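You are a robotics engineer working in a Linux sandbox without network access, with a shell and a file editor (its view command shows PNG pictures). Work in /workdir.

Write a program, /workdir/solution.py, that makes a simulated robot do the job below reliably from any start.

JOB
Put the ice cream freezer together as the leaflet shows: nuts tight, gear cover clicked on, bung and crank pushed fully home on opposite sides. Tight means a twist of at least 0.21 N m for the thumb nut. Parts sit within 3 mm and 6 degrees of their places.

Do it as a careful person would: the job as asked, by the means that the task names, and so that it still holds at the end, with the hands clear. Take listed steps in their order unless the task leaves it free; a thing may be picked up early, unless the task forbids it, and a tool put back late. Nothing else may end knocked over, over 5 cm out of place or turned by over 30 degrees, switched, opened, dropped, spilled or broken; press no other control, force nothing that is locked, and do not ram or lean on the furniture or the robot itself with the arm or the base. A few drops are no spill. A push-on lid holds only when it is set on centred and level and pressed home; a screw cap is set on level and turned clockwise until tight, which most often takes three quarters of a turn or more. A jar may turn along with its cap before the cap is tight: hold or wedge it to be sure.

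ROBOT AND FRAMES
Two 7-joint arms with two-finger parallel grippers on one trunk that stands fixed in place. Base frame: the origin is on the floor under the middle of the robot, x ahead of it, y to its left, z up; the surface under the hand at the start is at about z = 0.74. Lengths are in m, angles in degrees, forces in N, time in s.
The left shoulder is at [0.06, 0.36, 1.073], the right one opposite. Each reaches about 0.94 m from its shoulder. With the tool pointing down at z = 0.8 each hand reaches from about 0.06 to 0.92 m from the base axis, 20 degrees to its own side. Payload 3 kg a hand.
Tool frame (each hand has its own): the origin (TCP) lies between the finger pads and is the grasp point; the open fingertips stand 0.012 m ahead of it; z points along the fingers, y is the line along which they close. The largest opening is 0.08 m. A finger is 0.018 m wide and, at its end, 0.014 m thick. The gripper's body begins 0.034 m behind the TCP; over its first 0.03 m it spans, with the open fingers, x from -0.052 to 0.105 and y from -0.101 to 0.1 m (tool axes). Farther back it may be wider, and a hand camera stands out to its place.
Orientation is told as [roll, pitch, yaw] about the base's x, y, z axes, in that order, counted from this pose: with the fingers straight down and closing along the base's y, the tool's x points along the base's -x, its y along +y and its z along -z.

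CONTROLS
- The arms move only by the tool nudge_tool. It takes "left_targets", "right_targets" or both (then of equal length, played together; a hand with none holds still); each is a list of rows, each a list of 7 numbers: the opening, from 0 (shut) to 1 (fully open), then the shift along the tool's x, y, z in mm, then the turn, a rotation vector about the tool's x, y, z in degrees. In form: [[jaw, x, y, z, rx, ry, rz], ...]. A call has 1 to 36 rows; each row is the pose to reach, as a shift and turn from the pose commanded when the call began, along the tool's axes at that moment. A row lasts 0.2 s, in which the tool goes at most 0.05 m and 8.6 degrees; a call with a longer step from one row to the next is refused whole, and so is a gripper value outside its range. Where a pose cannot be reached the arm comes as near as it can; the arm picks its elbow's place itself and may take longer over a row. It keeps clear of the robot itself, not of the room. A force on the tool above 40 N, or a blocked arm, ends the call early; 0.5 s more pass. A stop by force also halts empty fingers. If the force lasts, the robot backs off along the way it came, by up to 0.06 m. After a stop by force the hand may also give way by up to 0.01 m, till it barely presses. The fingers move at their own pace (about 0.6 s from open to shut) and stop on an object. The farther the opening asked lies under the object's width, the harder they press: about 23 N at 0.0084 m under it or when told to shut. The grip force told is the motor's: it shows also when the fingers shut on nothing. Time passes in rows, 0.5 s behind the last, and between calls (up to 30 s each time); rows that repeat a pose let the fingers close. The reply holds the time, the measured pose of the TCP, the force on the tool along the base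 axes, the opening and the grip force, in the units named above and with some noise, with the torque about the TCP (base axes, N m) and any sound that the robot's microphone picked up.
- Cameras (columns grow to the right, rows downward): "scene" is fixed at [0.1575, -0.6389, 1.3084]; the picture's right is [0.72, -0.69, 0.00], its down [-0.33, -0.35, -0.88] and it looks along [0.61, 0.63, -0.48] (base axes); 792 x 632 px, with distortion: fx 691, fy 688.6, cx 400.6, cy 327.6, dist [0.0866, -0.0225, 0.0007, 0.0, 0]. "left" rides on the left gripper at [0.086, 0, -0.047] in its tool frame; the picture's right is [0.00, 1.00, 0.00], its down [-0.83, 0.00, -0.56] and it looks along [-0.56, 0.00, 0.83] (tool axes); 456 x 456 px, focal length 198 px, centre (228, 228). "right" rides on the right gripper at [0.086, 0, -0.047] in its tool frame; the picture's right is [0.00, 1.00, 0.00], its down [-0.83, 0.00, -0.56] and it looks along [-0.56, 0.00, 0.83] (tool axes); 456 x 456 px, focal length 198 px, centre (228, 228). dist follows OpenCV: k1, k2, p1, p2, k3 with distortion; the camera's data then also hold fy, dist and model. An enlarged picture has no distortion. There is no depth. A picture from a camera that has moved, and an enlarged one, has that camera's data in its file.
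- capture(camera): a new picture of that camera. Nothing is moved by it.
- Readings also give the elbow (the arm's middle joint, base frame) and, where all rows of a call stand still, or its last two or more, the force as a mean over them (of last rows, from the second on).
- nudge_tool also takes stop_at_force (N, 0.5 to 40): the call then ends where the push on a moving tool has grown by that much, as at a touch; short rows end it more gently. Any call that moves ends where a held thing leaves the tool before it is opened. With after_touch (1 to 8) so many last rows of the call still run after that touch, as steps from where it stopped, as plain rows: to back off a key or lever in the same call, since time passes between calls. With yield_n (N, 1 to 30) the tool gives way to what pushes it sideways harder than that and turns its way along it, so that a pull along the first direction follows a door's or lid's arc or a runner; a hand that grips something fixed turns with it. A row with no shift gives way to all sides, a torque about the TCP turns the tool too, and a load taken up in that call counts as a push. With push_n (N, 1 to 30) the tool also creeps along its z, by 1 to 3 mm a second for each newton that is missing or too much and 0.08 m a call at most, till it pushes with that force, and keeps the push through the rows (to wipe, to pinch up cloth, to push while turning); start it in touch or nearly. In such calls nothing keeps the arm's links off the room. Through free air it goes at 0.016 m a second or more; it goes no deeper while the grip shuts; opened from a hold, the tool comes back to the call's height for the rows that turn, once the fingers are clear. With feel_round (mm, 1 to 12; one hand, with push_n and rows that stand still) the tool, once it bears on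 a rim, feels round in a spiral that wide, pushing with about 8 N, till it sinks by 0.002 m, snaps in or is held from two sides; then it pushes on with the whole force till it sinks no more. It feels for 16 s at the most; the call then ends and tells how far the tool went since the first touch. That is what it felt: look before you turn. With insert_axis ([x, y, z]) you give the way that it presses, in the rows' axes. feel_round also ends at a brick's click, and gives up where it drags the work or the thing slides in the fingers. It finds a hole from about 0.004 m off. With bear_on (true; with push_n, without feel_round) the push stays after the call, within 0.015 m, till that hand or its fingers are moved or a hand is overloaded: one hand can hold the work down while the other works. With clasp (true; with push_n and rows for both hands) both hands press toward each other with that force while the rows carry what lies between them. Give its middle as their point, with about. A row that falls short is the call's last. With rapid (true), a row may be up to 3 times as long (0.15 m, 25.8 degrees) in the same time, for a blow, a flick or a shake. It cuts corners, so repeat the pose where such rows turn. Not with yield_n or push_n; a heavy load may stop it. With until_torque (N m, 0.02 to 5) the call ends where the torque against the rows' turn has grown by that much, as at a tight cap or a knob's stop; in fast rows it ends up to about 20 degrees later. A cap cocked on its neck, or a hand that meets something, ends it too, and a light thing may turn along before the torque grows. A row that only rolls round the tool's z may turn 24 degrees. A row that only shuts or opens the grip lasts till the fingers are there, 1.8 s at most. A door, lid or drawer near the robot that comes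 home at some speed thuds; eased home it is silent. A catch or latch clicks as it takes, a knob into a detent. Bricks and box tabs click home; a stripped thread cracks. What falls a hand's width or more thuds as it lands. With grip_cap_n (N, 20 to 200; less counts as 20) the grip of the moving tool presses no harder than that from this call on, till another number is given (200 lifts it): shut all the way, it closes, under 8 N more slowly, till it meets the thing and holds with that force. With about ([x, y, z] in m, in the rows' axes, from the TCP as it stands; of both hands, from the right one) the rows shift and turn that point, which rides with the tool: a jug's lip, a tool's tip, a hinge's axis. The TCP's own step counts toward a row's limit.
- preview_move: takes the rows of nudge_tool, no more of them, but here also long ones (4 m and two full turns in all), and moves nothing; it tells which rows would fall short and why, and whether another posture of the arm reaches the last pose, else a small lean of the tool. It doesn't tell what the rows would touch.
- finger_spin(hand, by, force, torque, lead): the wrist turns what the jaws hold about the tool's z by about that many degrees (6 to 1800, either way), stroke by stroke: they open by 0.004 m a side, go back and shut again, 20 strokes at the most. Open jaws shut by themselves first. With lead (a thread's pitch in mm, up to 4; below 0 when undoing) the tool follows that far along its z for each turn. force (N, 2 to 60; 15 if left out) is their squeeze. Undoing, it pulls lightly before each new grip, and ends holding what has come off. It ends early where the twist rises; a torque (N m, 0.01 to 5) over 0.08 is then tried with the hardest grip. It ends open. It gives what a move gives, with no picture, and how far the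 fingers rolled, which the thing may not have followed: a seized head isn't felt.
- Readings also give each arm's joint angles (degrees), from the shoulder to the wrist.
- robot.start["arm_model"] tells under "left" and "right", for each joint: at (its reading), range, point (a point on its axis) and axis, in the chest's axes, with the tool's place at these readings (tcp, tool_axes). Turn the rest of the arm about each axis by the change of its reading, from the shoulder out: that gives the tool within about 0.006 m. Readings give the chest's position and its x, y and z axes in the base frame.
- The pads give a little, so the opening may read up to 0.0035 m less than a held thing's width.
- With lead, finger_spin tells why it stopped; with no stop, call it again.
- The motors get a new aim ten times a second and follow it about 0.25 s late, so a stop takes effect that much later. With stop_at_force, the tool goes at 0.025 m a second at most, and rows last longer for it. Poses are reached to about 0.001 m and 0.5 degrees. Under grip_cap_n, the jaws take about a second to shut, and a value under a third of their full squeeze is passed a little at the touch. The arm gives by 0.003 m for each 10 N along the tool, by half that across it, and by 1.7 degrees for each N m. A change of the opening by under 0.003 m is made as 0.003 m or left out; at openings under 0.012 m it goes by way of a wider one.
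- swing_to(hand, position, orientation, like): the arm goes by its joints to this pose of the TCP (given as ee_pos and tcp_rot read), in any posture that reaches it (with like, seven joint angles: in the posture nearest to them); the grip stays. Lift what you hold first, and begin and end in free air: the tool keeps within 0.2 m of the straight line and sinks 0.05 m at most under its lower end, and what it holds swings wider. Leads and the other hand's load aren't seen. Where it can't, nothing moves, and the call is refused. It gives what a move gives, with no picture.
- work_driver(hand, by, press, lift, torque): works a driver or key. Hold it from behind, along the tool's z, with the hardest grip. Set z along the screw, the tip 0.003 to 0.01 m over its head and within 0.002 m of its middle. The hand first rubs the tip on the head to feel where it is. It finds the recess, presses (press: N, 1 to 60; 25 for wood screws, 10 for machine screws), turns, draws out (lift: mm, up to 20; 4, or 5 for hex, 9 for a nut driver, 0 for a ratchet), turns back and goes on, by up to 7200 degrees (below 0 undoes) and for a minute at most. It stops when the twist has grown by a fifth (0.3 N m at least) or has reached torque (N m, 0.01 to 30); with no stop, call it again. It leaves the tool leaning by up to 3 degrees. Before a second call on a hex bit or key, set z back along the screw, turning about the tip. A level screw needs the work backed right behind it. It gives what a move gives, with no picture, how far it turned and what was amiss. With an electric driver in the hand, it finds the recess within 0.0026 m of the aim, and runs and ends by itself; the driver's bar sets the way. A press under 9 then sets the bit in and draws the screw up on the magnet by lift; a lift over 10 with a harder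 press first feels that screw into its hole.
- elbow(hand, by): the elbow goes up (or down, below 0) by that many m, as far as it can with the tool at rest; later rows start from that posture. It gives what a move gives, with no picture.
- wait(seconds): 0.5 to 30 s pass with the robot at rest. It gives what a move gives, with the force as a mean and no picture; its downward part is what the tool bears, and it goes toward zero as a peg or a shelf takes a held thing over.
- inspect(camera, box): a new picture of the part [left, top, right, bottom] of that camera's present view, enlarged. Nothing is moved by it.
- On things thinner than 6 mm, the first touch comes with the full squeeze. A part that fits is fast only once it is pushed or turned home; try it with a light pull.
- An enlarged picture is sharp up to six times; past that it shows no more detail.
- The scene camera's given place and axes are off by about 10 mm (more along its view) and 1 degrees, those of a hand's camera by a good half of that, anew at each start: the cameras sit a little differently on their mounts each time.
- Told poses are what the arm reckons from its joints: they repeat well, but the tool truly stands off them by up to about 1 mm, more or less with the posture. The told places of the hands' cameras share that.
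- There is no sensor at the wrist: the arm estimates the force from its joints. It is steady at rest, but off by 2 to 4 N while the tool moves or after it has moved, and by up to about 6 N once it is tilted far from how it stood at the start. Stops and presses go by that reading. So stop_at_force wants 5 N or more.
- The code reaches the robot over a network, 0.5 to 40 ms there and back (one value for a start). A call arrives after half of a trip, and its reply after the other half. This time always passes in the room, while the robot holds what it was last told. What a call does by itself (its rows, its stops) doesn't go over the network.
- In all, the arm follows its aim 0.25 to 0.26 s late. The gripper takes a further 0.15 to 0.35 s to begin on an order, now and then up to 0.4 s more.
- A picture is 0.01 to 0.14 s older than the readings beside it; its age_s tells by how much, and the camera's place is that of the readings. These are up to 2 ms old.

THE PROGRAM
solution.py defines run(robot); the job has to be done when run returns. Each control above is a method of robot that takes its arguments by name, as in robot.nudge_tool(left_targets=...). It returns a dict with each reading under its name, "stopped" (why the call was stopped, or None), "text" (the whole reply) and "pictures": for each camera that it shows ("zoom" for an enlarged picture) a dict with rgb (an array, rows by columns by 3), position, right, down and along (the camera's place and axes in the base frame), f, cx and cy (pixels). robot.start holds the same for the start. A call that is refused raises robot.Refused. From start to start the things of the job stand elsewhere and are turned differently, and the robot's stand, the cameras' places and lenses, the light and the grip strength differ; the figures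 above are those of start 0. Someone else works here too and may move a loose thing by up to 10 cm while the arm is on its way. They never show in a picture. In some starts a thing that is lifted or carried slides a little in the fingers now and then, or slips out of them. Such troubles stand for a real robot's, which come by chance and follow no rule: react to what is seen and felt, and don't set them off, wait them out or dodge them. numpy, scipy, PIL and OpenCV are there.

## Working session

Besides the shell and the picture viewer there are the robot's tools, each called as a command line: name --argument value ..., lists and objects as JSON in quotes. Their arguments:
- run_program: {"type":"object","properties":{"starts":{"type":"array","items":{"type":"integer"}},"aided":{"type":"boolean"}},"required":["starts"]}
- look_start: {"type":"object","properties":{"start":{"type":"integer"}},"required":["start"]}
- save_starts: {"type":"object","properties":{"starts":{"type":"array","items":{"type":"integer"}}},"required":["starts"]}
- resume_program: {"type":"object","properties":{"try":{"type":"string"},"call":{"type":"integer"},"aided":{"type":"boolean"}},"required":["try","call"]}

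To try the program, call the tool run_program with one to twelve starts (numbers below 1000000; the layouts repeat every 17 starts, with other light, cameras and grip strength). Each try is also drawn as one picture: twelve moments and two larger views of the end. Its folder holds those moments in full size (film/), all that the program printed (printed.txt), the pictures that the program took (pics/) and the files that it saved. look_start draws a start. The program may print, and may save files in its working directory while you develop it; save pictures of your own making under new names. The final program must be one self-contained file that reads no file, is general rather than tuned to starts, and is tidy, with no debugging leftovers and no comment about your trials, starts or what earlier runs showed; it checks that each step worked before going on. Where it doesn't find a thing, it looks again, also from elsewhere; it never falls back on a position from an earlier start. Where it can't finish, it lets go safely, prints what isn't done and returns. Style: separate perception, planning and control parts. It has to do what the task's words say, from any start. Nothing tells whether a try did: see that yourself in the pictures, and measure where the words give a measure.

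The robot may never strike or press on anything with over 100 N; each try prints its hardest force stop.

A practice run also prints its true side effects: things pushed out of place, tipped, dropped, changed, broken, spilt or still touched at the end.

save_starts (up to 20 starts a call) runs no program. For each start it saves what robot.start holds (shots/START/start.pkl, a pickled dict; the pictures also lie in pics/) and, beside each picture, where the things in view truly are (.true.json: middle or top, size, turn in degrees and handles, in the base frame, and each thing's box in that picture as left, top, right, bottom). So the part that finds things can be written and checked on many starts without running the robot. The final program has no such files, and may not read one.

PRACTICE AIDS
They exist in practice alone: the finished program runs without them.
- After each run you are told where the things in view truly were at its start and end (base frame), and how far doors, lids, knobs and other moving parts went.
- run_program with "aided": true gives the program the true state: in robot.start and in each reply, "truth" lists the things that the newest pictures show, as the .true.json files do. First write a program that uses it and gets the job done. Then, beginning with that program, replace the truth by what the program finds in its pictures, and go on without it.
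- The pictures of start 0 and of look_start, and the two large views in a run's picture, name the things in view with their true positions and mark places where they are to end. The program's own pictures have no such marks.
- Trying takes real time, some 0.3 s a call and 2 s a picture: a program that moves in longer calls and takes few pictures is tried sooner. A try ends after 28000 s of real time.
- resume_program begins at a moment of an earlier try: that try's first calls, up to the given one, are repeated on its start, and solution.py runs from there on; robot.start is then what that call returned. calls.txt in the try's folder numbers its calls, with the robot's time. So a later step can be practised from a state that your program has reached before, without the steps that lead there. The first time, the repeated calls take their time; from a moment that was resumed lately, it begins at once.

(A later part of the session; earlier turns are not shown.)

```bash
cd /workdir/dev; sed -n 381,720p p3_*.py
```

```text
            bins = np.rint(np.arctan2(normals[:, 1], normals[:, 0]) * 8 / np.pi).astype(int) % 8
            rows, columns = view.lookup(self.project(view, apply(where, points) + offsets[:, None]))
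            score = view.edge_maps()[bins, rows, columns].mean(1) / 255
            faces, colours = self.face_points(view, thing, where)
            rows, columns = view.lookup(self.project(view, apply(where, faces) + offsets[:, None]))
            for name in set(colours):
                chosen = colours == name
                score += 0.5 * view.colour(name)[rows[:, chosen], columns[:, chosen]].sum(1) / 255 / len(faces)
            share = len(points) * min(self.scale(view, where[:3, 3]), 1500)
            total, weight = total + share * score, weight + share
        return total / (weight + 1e-9)

    def best_near(self, thing, views, place, reach, yaws, rest=None):
        """The best place and yaw on the table for the part, with its mark within reach of that place."""
        ticks = np.linspace(-reach, reach, 2 * int(np.clip(reach / (2.5 * MM), 2, 20)) + 1)
        offsets = np.array([(x, y, 0) for x in ticks for y in ticks])
        scores = np.array([self.match(thing, views, thing.lying(*place, yaw, rest), offsets) for yaw in yaws])
        i, k = np.unravel_index(scores.argmax(), scores.shape)
        return place + offsets[k, :2], yaws[i]

    def search_near(self, thing, views, place, reach=10 * MM, rest=None):
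        period = thing.period if rest is None or abs(rest[2, 2]) > 0.99 else 360
        reach = max(0.5 * thing.mark_radius * MM, reach)
        place, yaw = self.best_near(thing, views, place, reach, np.arange(0, period or 1, 10), rest)
        place, yaw = self.best_near(thing, views, place, 6 * MM, yaw + np.arange(-6, 7, 2) if period else [0], rest)
        return thing.lying(*place, yaw, rest)

    def find(self, thing, views, last_seen=None):
        """Searches the whole table for the part, first round where it was last seen; tells whether it was found."""
        thing.put(None)
        best, best_score, places = None, 0.76, self.seeds(thing, views, 6)
        if last_seen is not None:
            showing = self.best_views(views, last_seen[:3, 3], 3)
            places.insert(0, self.best_near(thing, showing, last_seen[:2, 3], 0.11, [heading(last_seen)])[0])
        for place in places:
            where = self.search_near(thing, self.best_views(views, np.r_[place, TABLE], 3), place)
            thing.put(where)
            self.fit({thing: self.on_table(thing)}, views, (3, 2, 1))
            if thing.name == "tub":
                self.count_staves(views)
                self.fit({thing: self.on_table(thing)}, views, (3, 2, 1))
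            edges, colour = self.agreement(thing, views)
            if edges > 0.4 and colour > 0.4 and edges + 0.5 * colour > best_score:
                best, best_score = thing.pose, edges + 0.5 * colour
            thing.put(None)
            if best_score > 1.0:
                break
        thing.put(best)
        return thing.known

    def count_staves(self, views):
        """Turns the tub by whole staves till its lugs and its spout fit best."""
        tub = self["tub"]
        turns = [tub.pose @ turn(Z, 22.5 * k) for k in range(16)]
        tub.put(max(turns, key=lambda where: self.match(tub, views, where, np.zeros((1, 3)))[0]))

    def find_dasher(self, views):
        """Looks for the dasher upright in its block."""
        dasher, block = self["dasher"], self["block"]
        dasher.put(None)
        if block.known:
            views = self.best_views(views, block.position + 0.1 * Z, 3)
            dasher.put(self.search_near(dasher, views, block.position[:2]), block)
            self.fit({dasher: spread(xy=1, yaw=10)}, views, (3, 2, 1))
            if self.agreement(dasher, views)[0] < 0.35:
                dasher.put(None)
        return dasher.known

    def swap_wings(self, views):
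        """Takes the dasher's steel wings for its wooden ones if the colours fit better so; tells whether it did."""
        dasher = self["dasher"]
        before, colour = dasher.local, self.agreement(dasher, views)[1]
        dasher.local = before @ turn(Z, 90)
        if self.agreement(dasher, views)[1] < colour + 0.05:
            dasher.local = before
        return dasher.local is not before

    def identify(self, thing, views, place):
        """Finds out from close pictures whether and how the part lies near that place."""
        found, (centre, radius) = [], thing.shape.ball()
        reach = 0.5 * (radius + np.linalg.norm(centre - np.array(thing.mark) * MM))
        for rest in thing.rests:
            thing.put(self.search_near(thing, views, place, reach, rest))
            self.fit({thing: spread(xy=10, z=6, tilt=8, yaw=15)}, views, (4, 3, 2, 1.5, 1, 0.7))
            hits, count = self.edge_hits(thing, views)
            sunk = ramp(TABLE - thing.outline[:, 2].min(), 2 * MM, 5 * MM)
            found.append(((1 - sunk) * hits - 0.55 * count, thing.pose))
        thing.put(max(found, key=lambda option: option[0])[1])
        if not thing.tumbled:
            thing.put(thing.lying(*thing.spot[:2], thing.yaw))
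        if not self.shows(thing, views):
            thing.put(None)
        return thing.known

    def confirm(self, thing, views, reach=8 * MM, angle=12):
        """Measures a part on the table anew; tells whether it still lies about where it was."""
        before, rest = thing.pose, moved(thing.pose, -TABLE * Z)
        yaws = np.arange(-angle, angle + 1, 4) if thing.period or thing.tumbled else [0]
        place, yaw = self.best_near(thing, views, thing.spot[:2], reach, yaws, rest)
        thing.put(thing.lying(*place, yaw, rest), thing.carrier)
        self.fit({thing: self.on_table(thing)}, views, (4, 2.5, 1.5, 0.8), arm_spread=1e-6)
        if not self.shows(thing, views):
            thing.put(before, thing.carrier)
            return False
        return True

    def track(self, thing, views, freedom, turns=(), offsets=np.zeros((1, 3)), enough=0.85):
        """Measures a part near its pose; tells whether it shows there.

        Where too few of its edges fit, the best of these other poses and shifts take over if they fit clearly better.
        """
        def refit(where):
            thing.put(where, thing.carrier)
            self.fit({thing: freedom}, views, (3, 2, 1, 0.6), arm_spread=1e-6)
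            hits, count = self.edge_hits(thing, views)
            return hits - CHANCE * count, hits > enough * count > 0, thing.pose

        before = thing.pose
        support, sure, best = refit(before)
        if turns and not sure:
            support = 1.12 * max(support, 0) + 3
            scores = np.array([self.match(thing, views, where, offsets) for where in turns])
            for i in np.argsort(-scores.max(1))[:3]:
                other, sure, where = refit(moved(turns[i], offsets[scores[i].argmax()]))
                if other > support:
                    support, best = other, where
        thing.put(best, thing.carrier)
        if not self.shows(thing, views):
            thing.put(before, thing.carrier)
            return False
        return True

    def track_tub(self, views, reach):
        """Measures the tub, which may have slid that far."""
        tub = self["tub"]
        tub.put(tub.lying(*tub.position[:2], tub.yaw))
        if not reach:
            return self.track(tub, views, spread(xy=1.5, z=1, tilt=0.3, yaw=0.7))
        turns = [tub.pose @ turn(Z, angle) for angle in np.linspace(-500, 500, 9) * reach]
        freedom = spread(xy=3, z=1, tilt=0.3, yaw=2)
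        return self.track(tub, views, freedom, turns, lattice(X, Y, reach), 0.8) and self.agreement(tub, views)[0] > 0.58

    def track_load(self, thing, views):
        """Measures how a part sits between the fingers, where it may have slid or swung; the crank also rolls on its hub."""
        tool, rolls = thing.carrier.pose, (-8, -5, -2.5, 2.5, 5, 8) if thing.kind == "crank" else ()
        turns = [tool @ turn(axis, angle) @ thing.local for axis, angles in ((Y, range(-30, 31, 6)), (X, rolls)) for angle in angles]
        freedom = spread(xy=(1.5, 0.5), z=1.0, tilt=(1.0, 3.0), yaw=0.7 if rolls else 2.0)
        return self.track(thing, views, freedom, turns, lattice(tool[:3, 0], tool[:3, 2], 12 * MM))

    def track_fitted(self, thing, views, way=None):
        """Measures a part on the tub: across its seat and, if its way in is given, along that."""
        freedom = spread(xy=1.5, z=0.3, yaw=3 if thing.period else 0)
        if way is None:
            return self.track(thing, views, freedom)
        freedom[:3] += 2 * MM * abs(way)
        turns = [thing.pose @ turn(Z, angle) for angle in (range(-42, 45, 6) if 0 < thing.period < 360 else [0])]
        across = lattice(*np.linalg.svd([way])[2][1:], 2 * MM)
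        return self.track(thing, views, freedom, turns, np.vstack([across + depth * MM * way for depth in np.arange(-30, 3, 1.5)]))

    def shows(self, thing, views):
        edges, colour = self.agreement(thing, views)
        return edges > 0.65 or (edges > 0.5 and colour > 0.3)

    def best_views(self, views, point, count):
        showing = [view for view in views if view.inside(self.project(view, point), 12)]
        return sorted(showing, key=lambda view: -self.scale(view, point))[:count]

    @staticmethod
    def on_table(thing):
        return spread(xy=10, yaw=15 if thing.period or thing.tumbled else 0)

    # Fitting

    def measure(self, view, thing, reach):
        """Finds the part's edges in the picture, at most this many mm from where they are expected."""
        where = self.pose_in(view, thing)
        points, tangents = self.edge_points(view, thing, where)
        if len(points) < 6:
            return None
        uv, normals = self.normals(view, where, points, tangents)
        scale = self.scale(view, apply(where, points.mean(0)))
        span = int(max(2, reach * MM * scale)) + 1
        steps = np.arange(-span - 1, span + 2)
        profile = 0
        for aside in range(-2, 3):
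            at = uv[:, None] + steps[None, :, None] * normals[:, None] + aside * normals[:, None, ::-1] * (1, -1)
            profile = profile + cv2.remap(view.image, at.astype(np.float32), None, cv2.INTER_LINEAR,
                                          borderMode=cv2.BORDER_REPLICATE) / 5
        slope, steps = np.linalg.norm(profile[:, 2:] - profile[:, :-2], axis=2) / 2, steps[2:-2]
        before, here, after = slope[:, :-2], slope[:, 1:-1], slope[:, 2:]
        peak = (here > before) & (here >= after) & (here > 0.7 + 1.5 * view.noise)
        merit = peak * np.sqrt(here) * np.exp(-0.5 * (steps / (0.6 * span)) ** 2)
        at = np.arange(len(points)), merit.argmax(1)
        fine = np.clip(0.5 * (before[at] - after[at]) / (before[at] - 2 * here[at] + after[at] - 1e-6), -0.5, 0.5)
        return Edges(thing, view, points, uv + (steps[at[1]] + fine)[:, None] * normals, normals, merit[at] > 0, scale)

    def misses(self, edges):
        """How far the model's edges lie from the measured ones, in m."""
        world = apply(self.pose_in(edges.view, edges.thing), edges.points)
        return ((self.project(edges.view, world) - edges.pixels) * edges.normals).sum(1) / edges.scale

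    def fit(self, spreads, views, reaches, calibrate=False, arm_spread=ARM_SPREAD):
        """Moves the parts, within their spreads, onto their edges in the pictures.

        A held part moves in its hand's frame. With calibrate, the cameras' mounts are fitted too.
        """
        things, stances = list(spreads), list(dict.fromkeys(view.stance for view in views))
        columns = {thing: 12 + 6 * i + np.arange(6) for i, thing in enumerate(things)}
        columns.update({stance: 12 + 6 * len(things) + 3 * i + np.arange(3) for i, stance in enumerate(stances)})
        columns.update({side: 6 * i + np.arange(6) for i, side in enumerate(SIDES)})
        mount_spread = MOUNT_SPREAD if calibrate else [1e-7] * 6
        prior = np.diag(np.concatenate([mount_spread, mount_spread, *spreads.values(), [arm_spread] * 3 * len(stances)]) ** -2.0)
        gone = np.concatenate([np.zeros(12 + 6 * len(things))] + [stance.offset for stance in stances])
        for reach in reaches:
            measured = [edges for view in views for thing in things if (edges := self.measure(view, thing, reach))]
            for loosening in (3.0, 1.5, 1.0):
                weight, pull = prior.copy(), -prior @ gone
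                for edges in measured:
                    used, jacobian = self.jacobian(edges, columns)
                    miss = self.misses(edges)
                    grain = max(0.15 * MM, 0.4 / edges.scale)
                    trust = edges.found / (1 + (miss / loosening / max(1.5 * grain, reach * MM / 3)) ** 2) ** 2
                    trust /= grain ** 2 * (2 + len(miss) / 30)
                    weight[np.ix_(used, used)] += jacobian.T @ (jacobian * trust[:, None])
                    pull[used] -= jacobian.T @ (trust * miss)
                step = np.linalg.solve(weight, pull)
                gone += step
                for side in SIDES:
                    self.mounts[side] = self.mounts[side] + calibrate * step[columns[side]]
                for stance in stances:
                    stance.offset = stance.offset + step[columns[stance]]
                for thing in things:
                    if thing.holder:
                        thing.local = twist(step[columns[thing]]) @ thing.local
                    else:
                        at = pose(thing.position)
                        thing.put(at @ twist(step[columns[thing]]) @ inverse(at) @ thing.pose, thing.carrier)

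    def jacobian(self, edges, columns):
        view, thing = edges.view, edges.thing
        camera, where = self.camera(view), self.pose_in(view, thing)
        world = apply(where, edges.points)
        local = apply(inverse(camera), world)
        across = np.c_[edges.normals, -(edges.normals * local[:, :2]).sum(1) / local[:, 2]]
        across *= view.focal / local[:, 2:] / edges.scale
        way = across @ camera[:3, :3].T
        pivot = self.tool(view, thing.holder) if thing.holder else pose(where[:3, 3])
        jacobian = np.c_[way @ pivot[:3, :3], np.cross(world - pivot[:3, 3], way) @ pivot[:3, :3],
                         -across, -np.cross(local, across), -way * (thing.holder != view.side)]
        return np.r_[columns[thing], columns[view.side], columns[view.stance]], jacobian

    def edge_hits(self, thing, views):
        """How many points of the part's edges the pictures bear out, and how many show; far ones count less."""
        hits = count = 0.0
        for view in views:
            if edges := self.measure(view, thing, 1.0):
                near = abs(self.misses(edges)) < max(0.6 * MM, 0.9 / edges.scale)
                weight = min(edges.scale / 2000, 1)
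                hits, count = hits + weight * (edges.found & near).sum(), count + weight * len(near)
        return hits, count

    def face_hits(self, thing, views):
        """The same for the colours of its faces."""
        hits = count = 0.0
        for view in views:
            where = self.pose_in(view, thing)
            faces, colours = self.face_points(view, thing, where)
            rows, columns = view.lookup(self.project(view, apply(where, faces)))
            weight = min(self.scale(view, apply(where, thing.shape.ball()[0])) / 2000, 1)
            hits += weight * sum(view.colour(name)[row, column] / 255 for name, row, column in zip(colours, rows, columns))
            count += weight * len(faces)
        return hits, count

    def agreement(self, thing, views):
        """The shares of the part's edges and of its faces that the pictures bear out."""
        return tuple(hits / (count + 2.5) for hits, count in (self.edge_hits(thing, views), self.face_hits(thing, views)))

    def align(self, things, views):
        """Shifts each stance till its pictures fit the parts best."""
        offsets = lattice(X, Y, 10 * MM)
        for stance in dict.fromkeys(view.stance for view in views):
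            own = [view for view in views if view.stance is stance]
            scores = sum(self.match(thing, own, thing.pose, offsets) for thing in things)
            stance.offset = stance.offset - offsets[scores.argmax()]

    def calibrate(self, things, views):
        """Learns where the cameras truly sit from parts seen in several stances; tells whether all pictures agree."""
        spreads = {thing: self.on_table(thing) for thing in things}
        for _ in range(3):
            self.align(things, views)
            self.fit(spreads, views, (3, 2, 1), arm_spread=5 * MM)
            self.fit(spreads, views, (2, 2, 2, 1, 1, 0.7), calibrate=True)
            counts = [np.sum([self.edge_hits(thing, [view]) for thing in things], axis=0) for view in views]
            if all(hits >= 0.58 * count for hits, count in counts):
                return True
        return False

    def find_tub(self, views):
        """Finds the tub and a first guess of the cameras' mounts; tells whether it was found."""
        tub = self["tub"]
        tub.put(None)
        for place in self.seeds(tub, views, 3):
            self.mounts = {side: np.zeros(6) for side in SIDES}
            for view in views:
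                view.stance.offset = np.zeros(3)
            if not (showing := self.best_views(views, np.r_[place, TABLE + 0.12], 12)):
                continue
            stances = {view.stance: [other for other in showing if other.stance is view.stance] for view in showing}
            poses = [self.search_near(tub, group[:1], place) for group in stances.values()]
            yaws = np.array([heading(where) for where in poses])
            agreeing = abs(wrap(yaws[:, None] - yaws)) < 10
            yaw = yaws[agreeing.sum(1).argmax()]
            places = np.array([self.best_near(tub, group[:1], place, 30 * MM, [yaw])[0] for group in stances.values()])
            tub.put(flat(*np.median(places, axis=0), TABLE, yaw))
            for stance, seen_at in zip(stances, places):
                stance.offset = np.r_[tub.position[:2] - seen_at, 0]
            spreads = {tub: self.on_table(tub)}
            self.fit(spreads, showing, (6, 4, 3, 2), arm_spread=10 * MM)
            self.count_staves(showing)
            self.fit(spreads, showing, (3, 2, 1), calibrate=True)
            if min(self.agreement(tub, showing)) >= 0.4:
                return True
            tub.put(None)
        return False


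def box_round(points, margin=8 * MM):
    """The square of a hand camera's view that holds these points (in its frame); None if none shows."""
    points = points[points[:, 2] > 0.03]
    uv = points[:, :2] / points[:, 2:] * CAMERA_FOCAL + CAMERA_SIZE / 2
    if not ((uv > 0) & (uv < CAMERA_SIZE)).all(1).any():
        return None
    low, high = np.clip(uv.min(0), 0, CAMERA_SIZE), np.clip(uv.max(0), 0, CAMERA_SIZE)
    half = int(np.clip((high - low).max() / 2 + CAMERA_FOCAL * margin / points[:, 2].mean(), CAMERA_SIZE / 12, CAMERA_SIZE / 2))
    middle = np.clip(np.rint((low + high) / 2), half, CAMERA_SIZE - half)
    return [*(middle - half), *(middle + half)]
```

```bash
cd /workdir/dev; cat p4_*.py
```

```text
# ----------------------------------------------------------------------------
# Planning: what an arm can reach, how far it stays from things, and its ways
# ----------------------------------------------------------------------------

SHOULDERS = {"left": np.array([0.06, 0.36, 1.073]), "right": np.array([0.06, -0.36, 1.073])}
UPPER_ARM, FOREARM, WRIST_OFFSET, HAND_LENGTH = 0.3266, 0.3928, 0.088, 0.207
ROLL_MIDDLE, ROLL_RANGE = -45.0, 164.0
DOWN = pose(axes=np.diag([-1.0, 1.0, -1.0]))
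FULL_GAP = 0.08
TUB_FOOT = 0.065
HOVER, ABOVE_ALL = 0.07, 1.0
PASSING_PLAY = 0.014
MEETING_POINTS = [(x, y, 1.1) for x in (0.58, 0.66) for y in (-0.15, 0.24)]


def tool_pose(position, yaw=0.0, pitch=0.0, roll=0.0):
    return pose(position) @ turn(Z, yaw) @ turn(Y, pitch) @ turn(X, roll) @ DOWN


PARKED = {"left": tool_pose((0.42, 0.50, 1.12), -25, 5), "right": tool_pose((0.42, -0.50, 1.12), 25, 5)}


def aimed_at(point, distance, yaw, pitch=0.0):
    """The tool pose from which the hand's camera looks at the point."""
    axes = tool_pose((0, 0, 0), yaw, pitch)
    return moved(axes, point - apply(axes @ CAMERA, distance * Z))


@dataclass
class Posture:
    """The arm behind a tool pose, with its elbow up. Each link is two ends and a radius."""

    links: list
    slack: float
    swivel: float
    bend: float
    roll: float

    @classmethod
    def of(cls, side, tool):
        shoulder, axis = SHOULDERS[side], tool[:3, 2]
        flange = tool[:3, 3] - HAND_LENGTH * axis
        forearm = unit(unit(flange - shoulder) - 0.3 * Z)
        for _ in range(4):
            across = unit(forearm - (forearm @ axis) * axis)
            wrist = flange - WRIST_OFFSET * across
            span, way = np.linalg.norm(wrist - shoulder), unit(wrist - shoulder)
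            ahead = min((UPPER_ARM ** 2 - FOREARM ** 2 + span ** 2) / (2 * span), UPPER_ARM)
            up = unit(Z - way[2] * way)
            elbow = shoulder + ahead * way + np.sqrt(max(UPPER_ARM ** 2 - ahead ** 2, 0)) * up
            link = unit(wrist - elbow)
            forearm = unit(link - 0.215 * unit(up - (up @ link) * link))
        sideways = np.cross(way, up)
        swivel = np.degrees(np.arctan2(axis @ sideways, axis @ np.cross(forearm, sideways)))
        bend = np.degrees(np.arccos(np.clip(forearm @ axis, -1, 1)))
        mirror = -1 if side == "left" else 1
        roll = mirror * np.degrees(np.arctan2(across @ tool[:3, 1], -across @ tool[:3, 0]))
        inward = mirror * np.cross(across, axis)
        links = [(flange, wrist, 0.06), (wrist, wrist - FOREARM * forearm, 0.065),
                 (wrist + 0.08 * inward, wrist - 0.3 * forearm + 0.06 * inward, 0.07)]
        return cls(links, UPPER_ARM + FOREARM - span, swivel, bend, wrap(roll - ROLL_MIDDLE))

    def possible(self, margin=1.0):
        return (self.slack > 2 * MM + 6 * MM * margin and abs(self.roll) < ROLL_RANGE - 10 * margin
                and self.bend > 6 + 10 * margin and abs(self.swivel) < 130 - 15 * margin)

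    @property
    def strain(self):
        return ramp(-self.slack, -0.04, 0) ** 2 + ramp(abs(self.roll), 110, ROLL_RANGE) ** 2 + ramp(-self.bend, -35, -10) ** 2


def distance_to_link(points, a, b):
    share = np.clip((points - a) @ (b - a) / ((b - a) @ (b - a)), 0, 1)
    return np.linalg.norm(points - a - share[:, None] * (b - a), axis=1)


class Surroundings:
    """Everything that one hand has to keep clear of, as points, and the tool poses that led to trouble."""

    FAR = 0.04

    def __init__(self, solids, shunned=()):
        self.clouds, self.shunned = [], shunned
        for shape, where in solids:
            centre, radius = shape.ball()
            self.clouds.append((apply(where, shape.skin(6 * MM)[0]), apply(where, centre), radius))

    def near(self, centre, radius):
        clouds = [points for points, middle, size in self.clouds if np.linalg.norm(middle - centre) < size + radius + self.FAR]
        points = np.vstack(clouds + [np.empty((0, 3))])
        return points[np.linalg.norm(points - centre, axis=1) < radius + self.FAR]

    def room_for(self, shape, where):
        centre, radius = shape.ball()
        points = self.near(apply(where, centre), radius)
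        return float(np.min(shape.distance(apply(inverse(where), points)), initial=self.FAR))

    def room_for_arm(self, side, tool, gap):
        hand, arm = hand_shape(round(gap, 3)), Posture.of(side, tool)
        body = apply(tool, np.vstack(hand.hulls()[6:]))
        room = min(self.room_for(hand, tool), body[:, 2].min() - TABLE)
        for a, b, radius in arm.links:
            points = self.near((a + b) / 2, np.linalg.norm(b - a) / 2 + radius)
            room = min(room, np.min(distance_to_link(points, a, b), initial=min(a[2], b[2]) - TABLE) - radius)
        return room


def spin_between(start, goal):
    """How much of the turn from one pose to the other goes about the vertical."""
    _, _, z, w = Rotation.from_matrix(goal[:3, :3] @ start[:3, :3].T).as_quat()
    return wrap(2 * np.degrees(np.arctan2(z, w)))


def way_out(tool):
    """The way in which the open hand leaves a part: straight up, or backwards if the hand lies rather flat."""
    return Z if lean(tool @ DOWN) < 43 else -tool[:3, 2]


def upright(tool):
    return tool_pose(tool[:3, 3], spin_between(DOWN, tool))


def sweep(start, goal, step, angle, laps=0):
    """Poses from start to goal: along a line, turning about the vertical and leaning over evenly."""
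    spin = spin_between(start, goal) + 360 * laps
    tip = rotation_of(turn(Z, -spin) @ pose(axes=goal[:3, :3] @ start[:3, :3].T))
    way = goal[:3, 3] - start[:3, 3]
    count = max(1, int(np.ceil(max(np.linalg.norm(way) / step, np.hypot(spin, np.linalg.norm(tip)) / angle))))
    return [pose(start[:3, 3] + share * way) @ turn(Z, share * spin) @ turn(tip, share) @ pose(axes=start[:3, :3])
            for share in np.arange(1, count + 1) / count]


def way_between(side, start, goal, step=0.015, angle=4.0):
    """The sweep that turns the way round that the wrist allows."""
    def winding(laps):
        rolls = [Posture.of(side, tool).roll for tool in [start] + sweep(start, goal, 0.1, 30, laps)]
        return abs(np.unwrap(rolls, period=360)).max() + abs(laps)

    return sweep(start, goal, step, angle, min((0, 1, -1), key=winding))


def lifted(side, tool, height):
    """The tool raised to at least that height, and drawn in as far as the arm needs."""
    tool = moved(tool, max(height - tool[2, 3], 0) * Z)
    inward = unit((SHOULDERS[side] - tool[:3, 3]) * (1, 1, 0))
    return moved(tool, inward * max(15 * MM - Posture.of(side, tool).slack, 0) * 1.2)


def route_corners(side, start, goal):
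    """Ways worth trying, the simplest first: straight, lifted, and lifted with the hand upright.

    A hand that is to lie flat above the parts, or lay so, turns over up there.
    """
    low, high = sorted((start, goal), key=lambda tool: tool[2, 3])
    turns_over = high[2, 3] > ABOVE_ALL and lean(high @ DOWN) > 43
    if not turns_over:
        yield [start, goal]
    for height in np.arange(high[2, 3] if turns_over else low[2, 3] + 0.04, 1.27, 0.04):
        first, last = lifted(side, start, height), lifted(side, goal, height)
        yield [start, first, last, goal]
        if max(lean(start @ DOWN), lean(goal @ DOWN)) > 12:
            yield [start, first, lifted(side, upright(first), height), lifted(side, upright(last), height), last, goal]


def split_at_descent(start, poses):
    """The poses before the tool begins to sink among the parts, and those from there on."""
    heights = np.array([tool[2, 3] for tool in [start] + poses])
    sinking = np.flatnonzero((heights[1:] < ABOVE_ALL) & (np.diff(heights) < -2 * MM))
    count = sinking[0] if len(sinking) else len(poses)
    return poses[:count], poses[count:]


class Router:
    """Finds a clear way for a hand and its load."""

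    def __init__(self, side, start, goal, gap, load, surroundings):
        self.side, self.start, self.goal = side, start, goal
        self.gap, self.load, self.surroundings = gap, load, surroundings
        self.ends = [(tool[:3, 3], self.room(tool)) for tool in (start, goal)]
        self.least_bend = min([22.0] + [Posture.of(side, tool).bend - 4 for tool in (start, goal)])

    def room(self, tool):
        free = self.surroundings.room_for_arm(self.side, tool, self.gap)
        return min(free, self.surroundings.room_for(self.load.shape, tool @ self.load.local)) if self.load else free

    def legs(self, corners):
        return [way_between(self.side, a, b) for a, b in zip(corners, corners[1:]) if not np.allclose(a, b, atol=1e-4)]

    def margin(self, tool):
        """The share of the wanted room that is left at this pose."""
        arm = Posture.of(self.side, tool)
        if not arm.possible(0) or arm.bend < self.least_bend:
            return 0.0
        wanted = min([15 * MM] + [free - 0.3 * abs(free) + 0.05 * np.linalg.norm(tool[:3, 3] - end) for end, free in self.ends])
        return min(1 + (self.room(tool) - wanted) / (abs(wanted) + MM), 1.0)

    def best(self, ways):
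        """The first of the ways with all the wanted room, else the one with the most."""
        best, best_margin = None, 0.3
        for corners in ways:
            least = 1.0
            for tool in itertools.chain(*self.legs(corners)):
                if (least := min(least, self.margin(tool))) <= best_margin:
                    break
            else:
                best, best_margin = corners, least
                if least == 1.0:
                    break
        return best

    def step_aside(self, tool):
        """A pose near the tool from which the way up is clear."""
        asides = [moved(tool, reach * turn(Z, angle)[:3, 0] + 0.02 * Z) for reach in (0.03, 0.07) for angle in range(0, 360, 45)]
        way = self.best([tool, aside, lifted(self.side, aside, ABOVE_ALL)] for aside in [tool] + asides)
        return way[1] if way else tool

    def ways(self):
        yield from route_corners(self.side, self.start, self.goal)
        for corners in route_corners(self.side, self.step_aside(self.start), self.step_aside(self.goal)):
            yield [self.start, *corners, self.goal]
        first, last = (lifted(self.side, tool, ABOVE_ALL + 0.05) for tool in (self.start, self.goal))
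        yield [self.start, first, PARKED[self.side], last, self.goal]

    def plan(self):
        """The poses along the way; None if there is no way."""
        corners = self.best(self.ways())
        return corners and [tool for leg in self.legs(corners) for tool in leg[:-1:2] + leg[-1:]]


@dataclass
class Grasp:
    """A tool pose in a part's frame, the part's width there and the opening to come with.

    A makeshift grasp only serves to move the part on the table.
    """

    tool: np.ndarray
    width: float
    opening: float
    cost: float = 0.0
    makeshift: bool = False


def usual_grasps(thing):
    def made(point, yaws, pitches, width, opening, cost=0.0, makeshift=False):
        return [Grasp(inverse(thing.rest) @ tool_pose(np.array(point) * MM, yaw, pitch), width * MM, opening * MM,
                      cost + abs(pitch - pitches[0]) / 20, makeshift) for yaw in yaws for pitch in pitches]

    def round_about(grasps, angles):
        return [replace(grasp, tool=turn(Z, angle) @ grasp.tool) for angle in angles for grasp in grasps]

    anyway, square_on, both_ways = range(0, 360, 15), range(0, 360, 90), (0, 180)
    if thing.kind == "tub":
        return (round_about(made((0, 84, 150), both_ways, (0,), 12, 44), np.arange(16) * 22.5)
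                + round_about(made((104, 0, 179), both_ways, (0,), 28, 48, 1), (0, 90, -90)))
    if thing.kind == "can":
        return round_about(made((0, 45.2, 134), both_ways, (0, -12, -24, -34), 4, 20), anyway)
    if thing.kind == "dasher":
        return made((0, 0, 187), square_on, (0, -10, -18, -25, -32, -40), 6.9, 30)
    if thing.kind == "lid":
        return made((0, 0, 31), anyway, (0, -15, 15, -25), 30, 50)
    if thing.kind == "frame":
        return [grasp for x in (47, 60, 76) for grasp in made((x, 0, 20), both_ways, (0, -15, 15), 22, 40, (x - 47) / 8)]
    if thing.kind == "nut":
        return made((0, 0, 15), anyway, (0,), 27, 48) + made((0, 0, 17), anyway, (20, -20, 32), 27, 48, 2, True)
    if thing.kind == "gear":
        return made((0, 0, 23), square_on, (0, -15, 15, -25, 25), 19.2, 36)
    if thing.kind == "cover":
        return made((0, 0, 42), anyway, (0, -12, -24, -32), 24, 46)
    if thing.kind == "bung":
        return made((-13, 0, 16.5), (180,), (40, 34), 20, 40) + made((-9, 0, 15), both_ways, (0, 20, -20, 35), 20, 40, 2, True)
    return made((8, 0, 15), (180,), (0, -10, -20), 24, 42) + made((9, 0, 17), (0,), (10, 20, 0, 30), 24, 42, 1)


def pinches(thing):
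    """Where the jaws can shut on the part: poses with y across it, each with the part's width there and an opening."""
    def made(point, width, opening, turns):
        return [(turned @ pose(np.array(point) * MM), width * MM, opening * MM) for turned in turns]

    anyway = [turn(Z, angle) for angle in range(0, 360, 15)]
    round_peg = [shift(z=10 * MM) @ turn(X, angle) for angle in (0, 90)]
    return {
        "bung": made((-9, 0, 0), 20, 36, round_peg) + made((13, 0, 0), 12, 28, round_peg),
        "can": made((0, 45.2, 131), 4, 22, anyway),
        "dasher": made((0, 0, 132), 9, 26, anyway[:12]) + made((0, 0, 148), 9, 26, anyway[:12]),
        "lid": made((0, 49, 3), 5, 20, anyway) + made((0, 0, 23), 30, 46, anyway[:12]),
        "frame": made((78, 0, 12), 22, 38, anyway[:1]) + made((95, 0, 12), 22, 38, anyway[:1]),
        "nut": made((0, 0, 9), 27, 42, anyway[:12]),
        "gear": made((0, 0, 2), 57, 72, anyway[:12]) + made((0, 0, 17), 19.2, 34, anyway[:12:6]),
        "cover": made((0, 0, 9), 74, 80, anyway[:12]) + made((0, 0, 36), 24, 40, anyway[:12]),
        "crank": made((48, -72, 0), 24, 40, [turn(X, 90)]) + made((10, 0, 0), 24, 40, [turn(X, 90)]),
    }[thing.kind]


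def stays_off(shape, tool, gap):
    """Whether the hand, at this pose in the part's frame, touches the part with its pads at most."""
    return hand_shape(round(max(gap + 4 * MM, 12 * MM), 3)).distance(apply(inverse(tool), shape.skin(6 * MM)[0])).min() > MM


def lowest(tool, gap):
    """How far the hand stays above the table."""
    return apply(tool, np.vstack(hand_shape(round(gap, 3)).hulls()))[:, 2].min() - TABLE


def grasps_at(thing, where):
    """All the grasps that the part allows when it lies like that."""
    found = []
    for pinch, width, opening in pinches(thing):
        if abs((where @ pinch)[2, 1]) > 0.18:
            continue
        for pitch, flip in itertools.product(range(0, 360, 15), (0, 180)):
            for depth in (0, 4, 8):
                tool = pinch @ turn(Y, pitch) @ turn(Z, flip) @ shift(z=-depth * MM)
                if lowest(where @ tool, opening) < 1.2 * MM:
                    continue
                ways = where[:3, :3].T @ way_out(where @ tool), -tool[:3, 2]
                if stays_off(thing.shape, tool, width) and all(
                        stays_off(thing.shape, moved(tool, distance * way), opening) for way in ways for distance in (0.012, 0.03)):
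                    cost = depth / 8 + lean(where @ tool @ DOWN) / 60 + 5 * abs((where @ pinch)[2, 1]) + 10 * max(width - 0.05, 0)
                    found.append(Grasp(tool, width, opening, cost, True))
                    break
    return found


def grasps_for(thing):
    return grasps_at(thing, thing.pose) if thing.tumbled else usual_grasps(thing)


def tool_cost(side, tools, gap, surroundings):
    """How awkward these tool poses are; infinite if one is out of reach or lacks room."""
    arms = [Posture.of(side, tool) for tool in tools]
    if not all(arm.possible() for arm in arms) or lowest(tools[0], gap) < 0:
        return np.inf
    room = min(surroundings.room_for_arm(side, tool, gap) for tool in tools)
    if room < 3 * MM:
        return np.inf
    farthest = max(apply(tool, np.vstack(hand_shape(FULL_GAP).hulls()))[:, 0].max() for tool in tools)
    troubles = sum(distance < 0.09 and angle < 25 for distance, angle in (apart(tools[0], tool) for tool in surroundings.shunned))
    return 2 * max(arm.strain for arm in arms) + 2 * ramp(-room, -0.02, 0) ** 2 + 50 * max(farthest - 0.93, 0) + 2 * troubles


@dataclass
class Choice:
    """A hand and a grasp that bring a part to a goal, and the tool poses on its first and last stretch.

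    Where the other hand has to pick the part up, the giver's goal is where the hands meet.
    """

    side: str
    grasp: Grasp
    goal: np.ndarray
    cost: float
    tools: list
    giver: object = None

    def blocked_by(self, shape, where):
        surroundings = Surroundings([(shape, where)])
        room = min(surroundings.room_for_arm(self.side, tool, self.grasp.opening) for tool in self.tools)
        return room < 0.012 or bool(self.giver and self.giver.blocked_by(shape, where))


def stretch(tool, approach=None):
    """Poses on the hand's way to this one: with a load along the approach, without one along its way out."""
    approach = HOVER * way_out(tool) if approach is None else approach
    return [moved(tool, share * approach) for share in (0, 1, 0.5)]


class GraspPlanner:
    """Chooses among a part's grasps in given surroundings."""

    def __init__(self, grasps, surroundings, sides=SIDES):
        self.grasps, self.surroundings, self.sides, self.costs = grasps, surroundings, sides, {}

    def cost(self, side, tools, gap):
        key = side, *np.round(np.r_[tools[0][:3].ravel(), tools[1][:3, 3], gap], 3)
        if key not in self.costs:
            self.costs[key] = tool_cost(side, tools, gap, self.surroundings)
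        return self.costs[key]

    def choose(self, start, goals, approach=0.04 * Z):
        """The best way to bring the part from the start (None: anywhere) to one of the goals; None if there is none."""
        best, least = None, np.inf
        for side, grasp in itertools.product(self.sides, self.grasps if goals else []):
            tool = (goals[0] if start is None else start) @ grasp.tool
            base, first = grasp.cost + 3 * abs(tool[1, 3] - SHOULDERS[side][1]), []
            if base < least and start is not None:
                base += self.cost(side, first := stretch(tool), grasp.opening)
            for goal in goals if base < least else []:
                last = stretch(goal @ grasp.tool, approach)
                total = base + apart(tool, last[0])[1] / 300
                if total < least and (total := total + self.cost(side, last, grasp.width + 0.012)) < least:
                    best, least = Choice(side, grasp, goal, total, first + last), total
        return best

    def access(self, where):
        """The best way to take the part where it is."""
        return self.choose(where, [where])


def other_side(side):
    return SIDES[1 - SIDES.index(side)]


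def hands_fit(giving, taking):
    """Whether two hands can hold a part at once, and come and go along their axes."""
    for still, moving in ((giving, taking), (taking, giving)):
        holder = Surroundings([(hand_shape(round(still.width, 3)), still.tool)])
        for gap, back in itertools.product((moving.width, min(moving.width + PASSING_PLAY, FULL_GAP)), (0, 0.015, 0.04)):
            if holder.room_for(hand_shape(round(gap, 3)), moving.tool @ shift(z=-back)) < 4 * MM:
                return False
    return True


def easily_reached(side, tool):
    """Whether the hand gets there straight from its parking place, with the wrist neither stretched nor folded."""
    arms = (Posture.of(side, on_way) for on_way in way_between(side, PARKED[side], tool, 0.04, 8))
    return all(arm.possible() and 28 < arm.bend < 135 for arm in arms)


def meeting_for(pick, taking, surroundings):
    """The best pose in which to hold the part out to the other hand; None if there is none."""
    grasps, options = {pick.side: pick.grasp, other_side(pick.side): taking}, []
    for yaw, pitch, roll in itertools.product(range(0, 360, 15), (15, 30, 45, 60, 75, 90), range(0, 360, 15)):
        turned = tool_pose((0, 0, 0), yaw, pitch) @ turn(Z, roll) @ inverse(pick.grasp.tool)
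        left, right = ((turned @ grasps[side].tool)[:3, 2] for side in SIDES)
        if right[1] - left[1] < 0.8 or max(left[2], right[2]) > 0.1:
            continue
        for point in MEETING_POINTS:
            arms = [Posture.of(side, pose(point) @ turned @ grasps[side].tool) for side in SIDES]
            if all(arm.possible(1.2) for arm in arms):
                cost = sum(arm.strain + (arm.swivel / 90) ** 2 + ((arm.bend - 75) / 60) ** 2 for arm in arms)
                options.append((cost, pose(point) @ turned))
    for _, where in sorted(options, key=lambda option: option[0]):
        ways = {side: stretch(where @ grasp.tool, -HOVER * (where @ grasp.tool)[:3, 2]) for side, grasp in grasps.items()}
        if all(tool_cost(side, tools, FULL_GAP, surroundings) < 1.5 and easily_reached(side, tools[0]) and easily_reached(side, tools[1])
               for side, tools in ways.items()):
            return where
    return None


def plan_handover(where, giving, taking, surroundings, finish):
    """Picks the part up with one of the first grasps and takes it over with one of the second; None if that fails.

    Finish chooses, with a planner for the taking hand, where the part goes from there.
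    """
    picks = [GraspPlanner([grasp], surroundings, [side]).access(where) for grasp in giving for side in SIDES]
    pairs = [(pick.cost + grasp.cost + pick.grasp.tool[:3, 2] @ grasp.tool[:3, 2], pick, grasp)
             for pick in filter(None, picks) for grasp in taking]
    fitting = ((pick, grasp) for _, pick, grasp in sorted(pairs, key=lambda pair: pair[0])[:3000] if hands_fit(pick.grasp, grasp))
    for pick, grasp in itertools.islice(fitting, 30):
        meeting = meeting_for(pick, grasp, surroundings)
        if meeting is not None and (choice := finish(GraspPlanner([grasp], surroundings, [other_side(pick.side)]))):
            return replace(choice, giver=replace(pick, goal=meeting))
    return None


def detour(thing, places):
    """How far the part would have to go. Places near the table's edge, where it could roll off, count as farther."""
    return np.linalg.norm(places - thing.spot[:2], axis=-1) + 2 * np.maximum(TABLE_FRONT + 0.15 - places[..., 0], 0)


def free_places(thing, taken, wanted_room):
    """Places for the part on the table, within easy reach and away from the taken points; the handiest first."""
    grid = np.mgrid[0.55:0.8:0.02, -0.46:0.64:0.02].reshape(2, -1).T
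    size = np.linalg.norm((thing.outline - thing.spot)[:, :2], axis=1).max()
    room = cKDTree(taken[:, :2]).query(grid)[0] - size
    usable = (room > 0.015) & (grid[:, 0] - size > TABLE_FRONT + 0.02)
    return [grid[i] for i in np.argsort(detour(thing, grid) - 3 * np.minimum(room, wanted_room)) if usable[i]]


def drag_twist(start, goal, hold):
    """The twist on a grip that drags the tub from start to goal, as a lever of its friction."""
    spin, way = np.radians(spin_between(start, goal)), goal[:3, 3] - start[:3, 3]
    levers = [np.cross(where[:3, :3] @ hold[:3, 3], way)[2] for where in [start] + sweep(start, goal, 0.04, 20)]
    return np.abs(TUB_FOOT ** 2 * spin - np.array(levers)).max() / np.hypot(np.linalg.norm(way), TUB_FOOT * spin)
```

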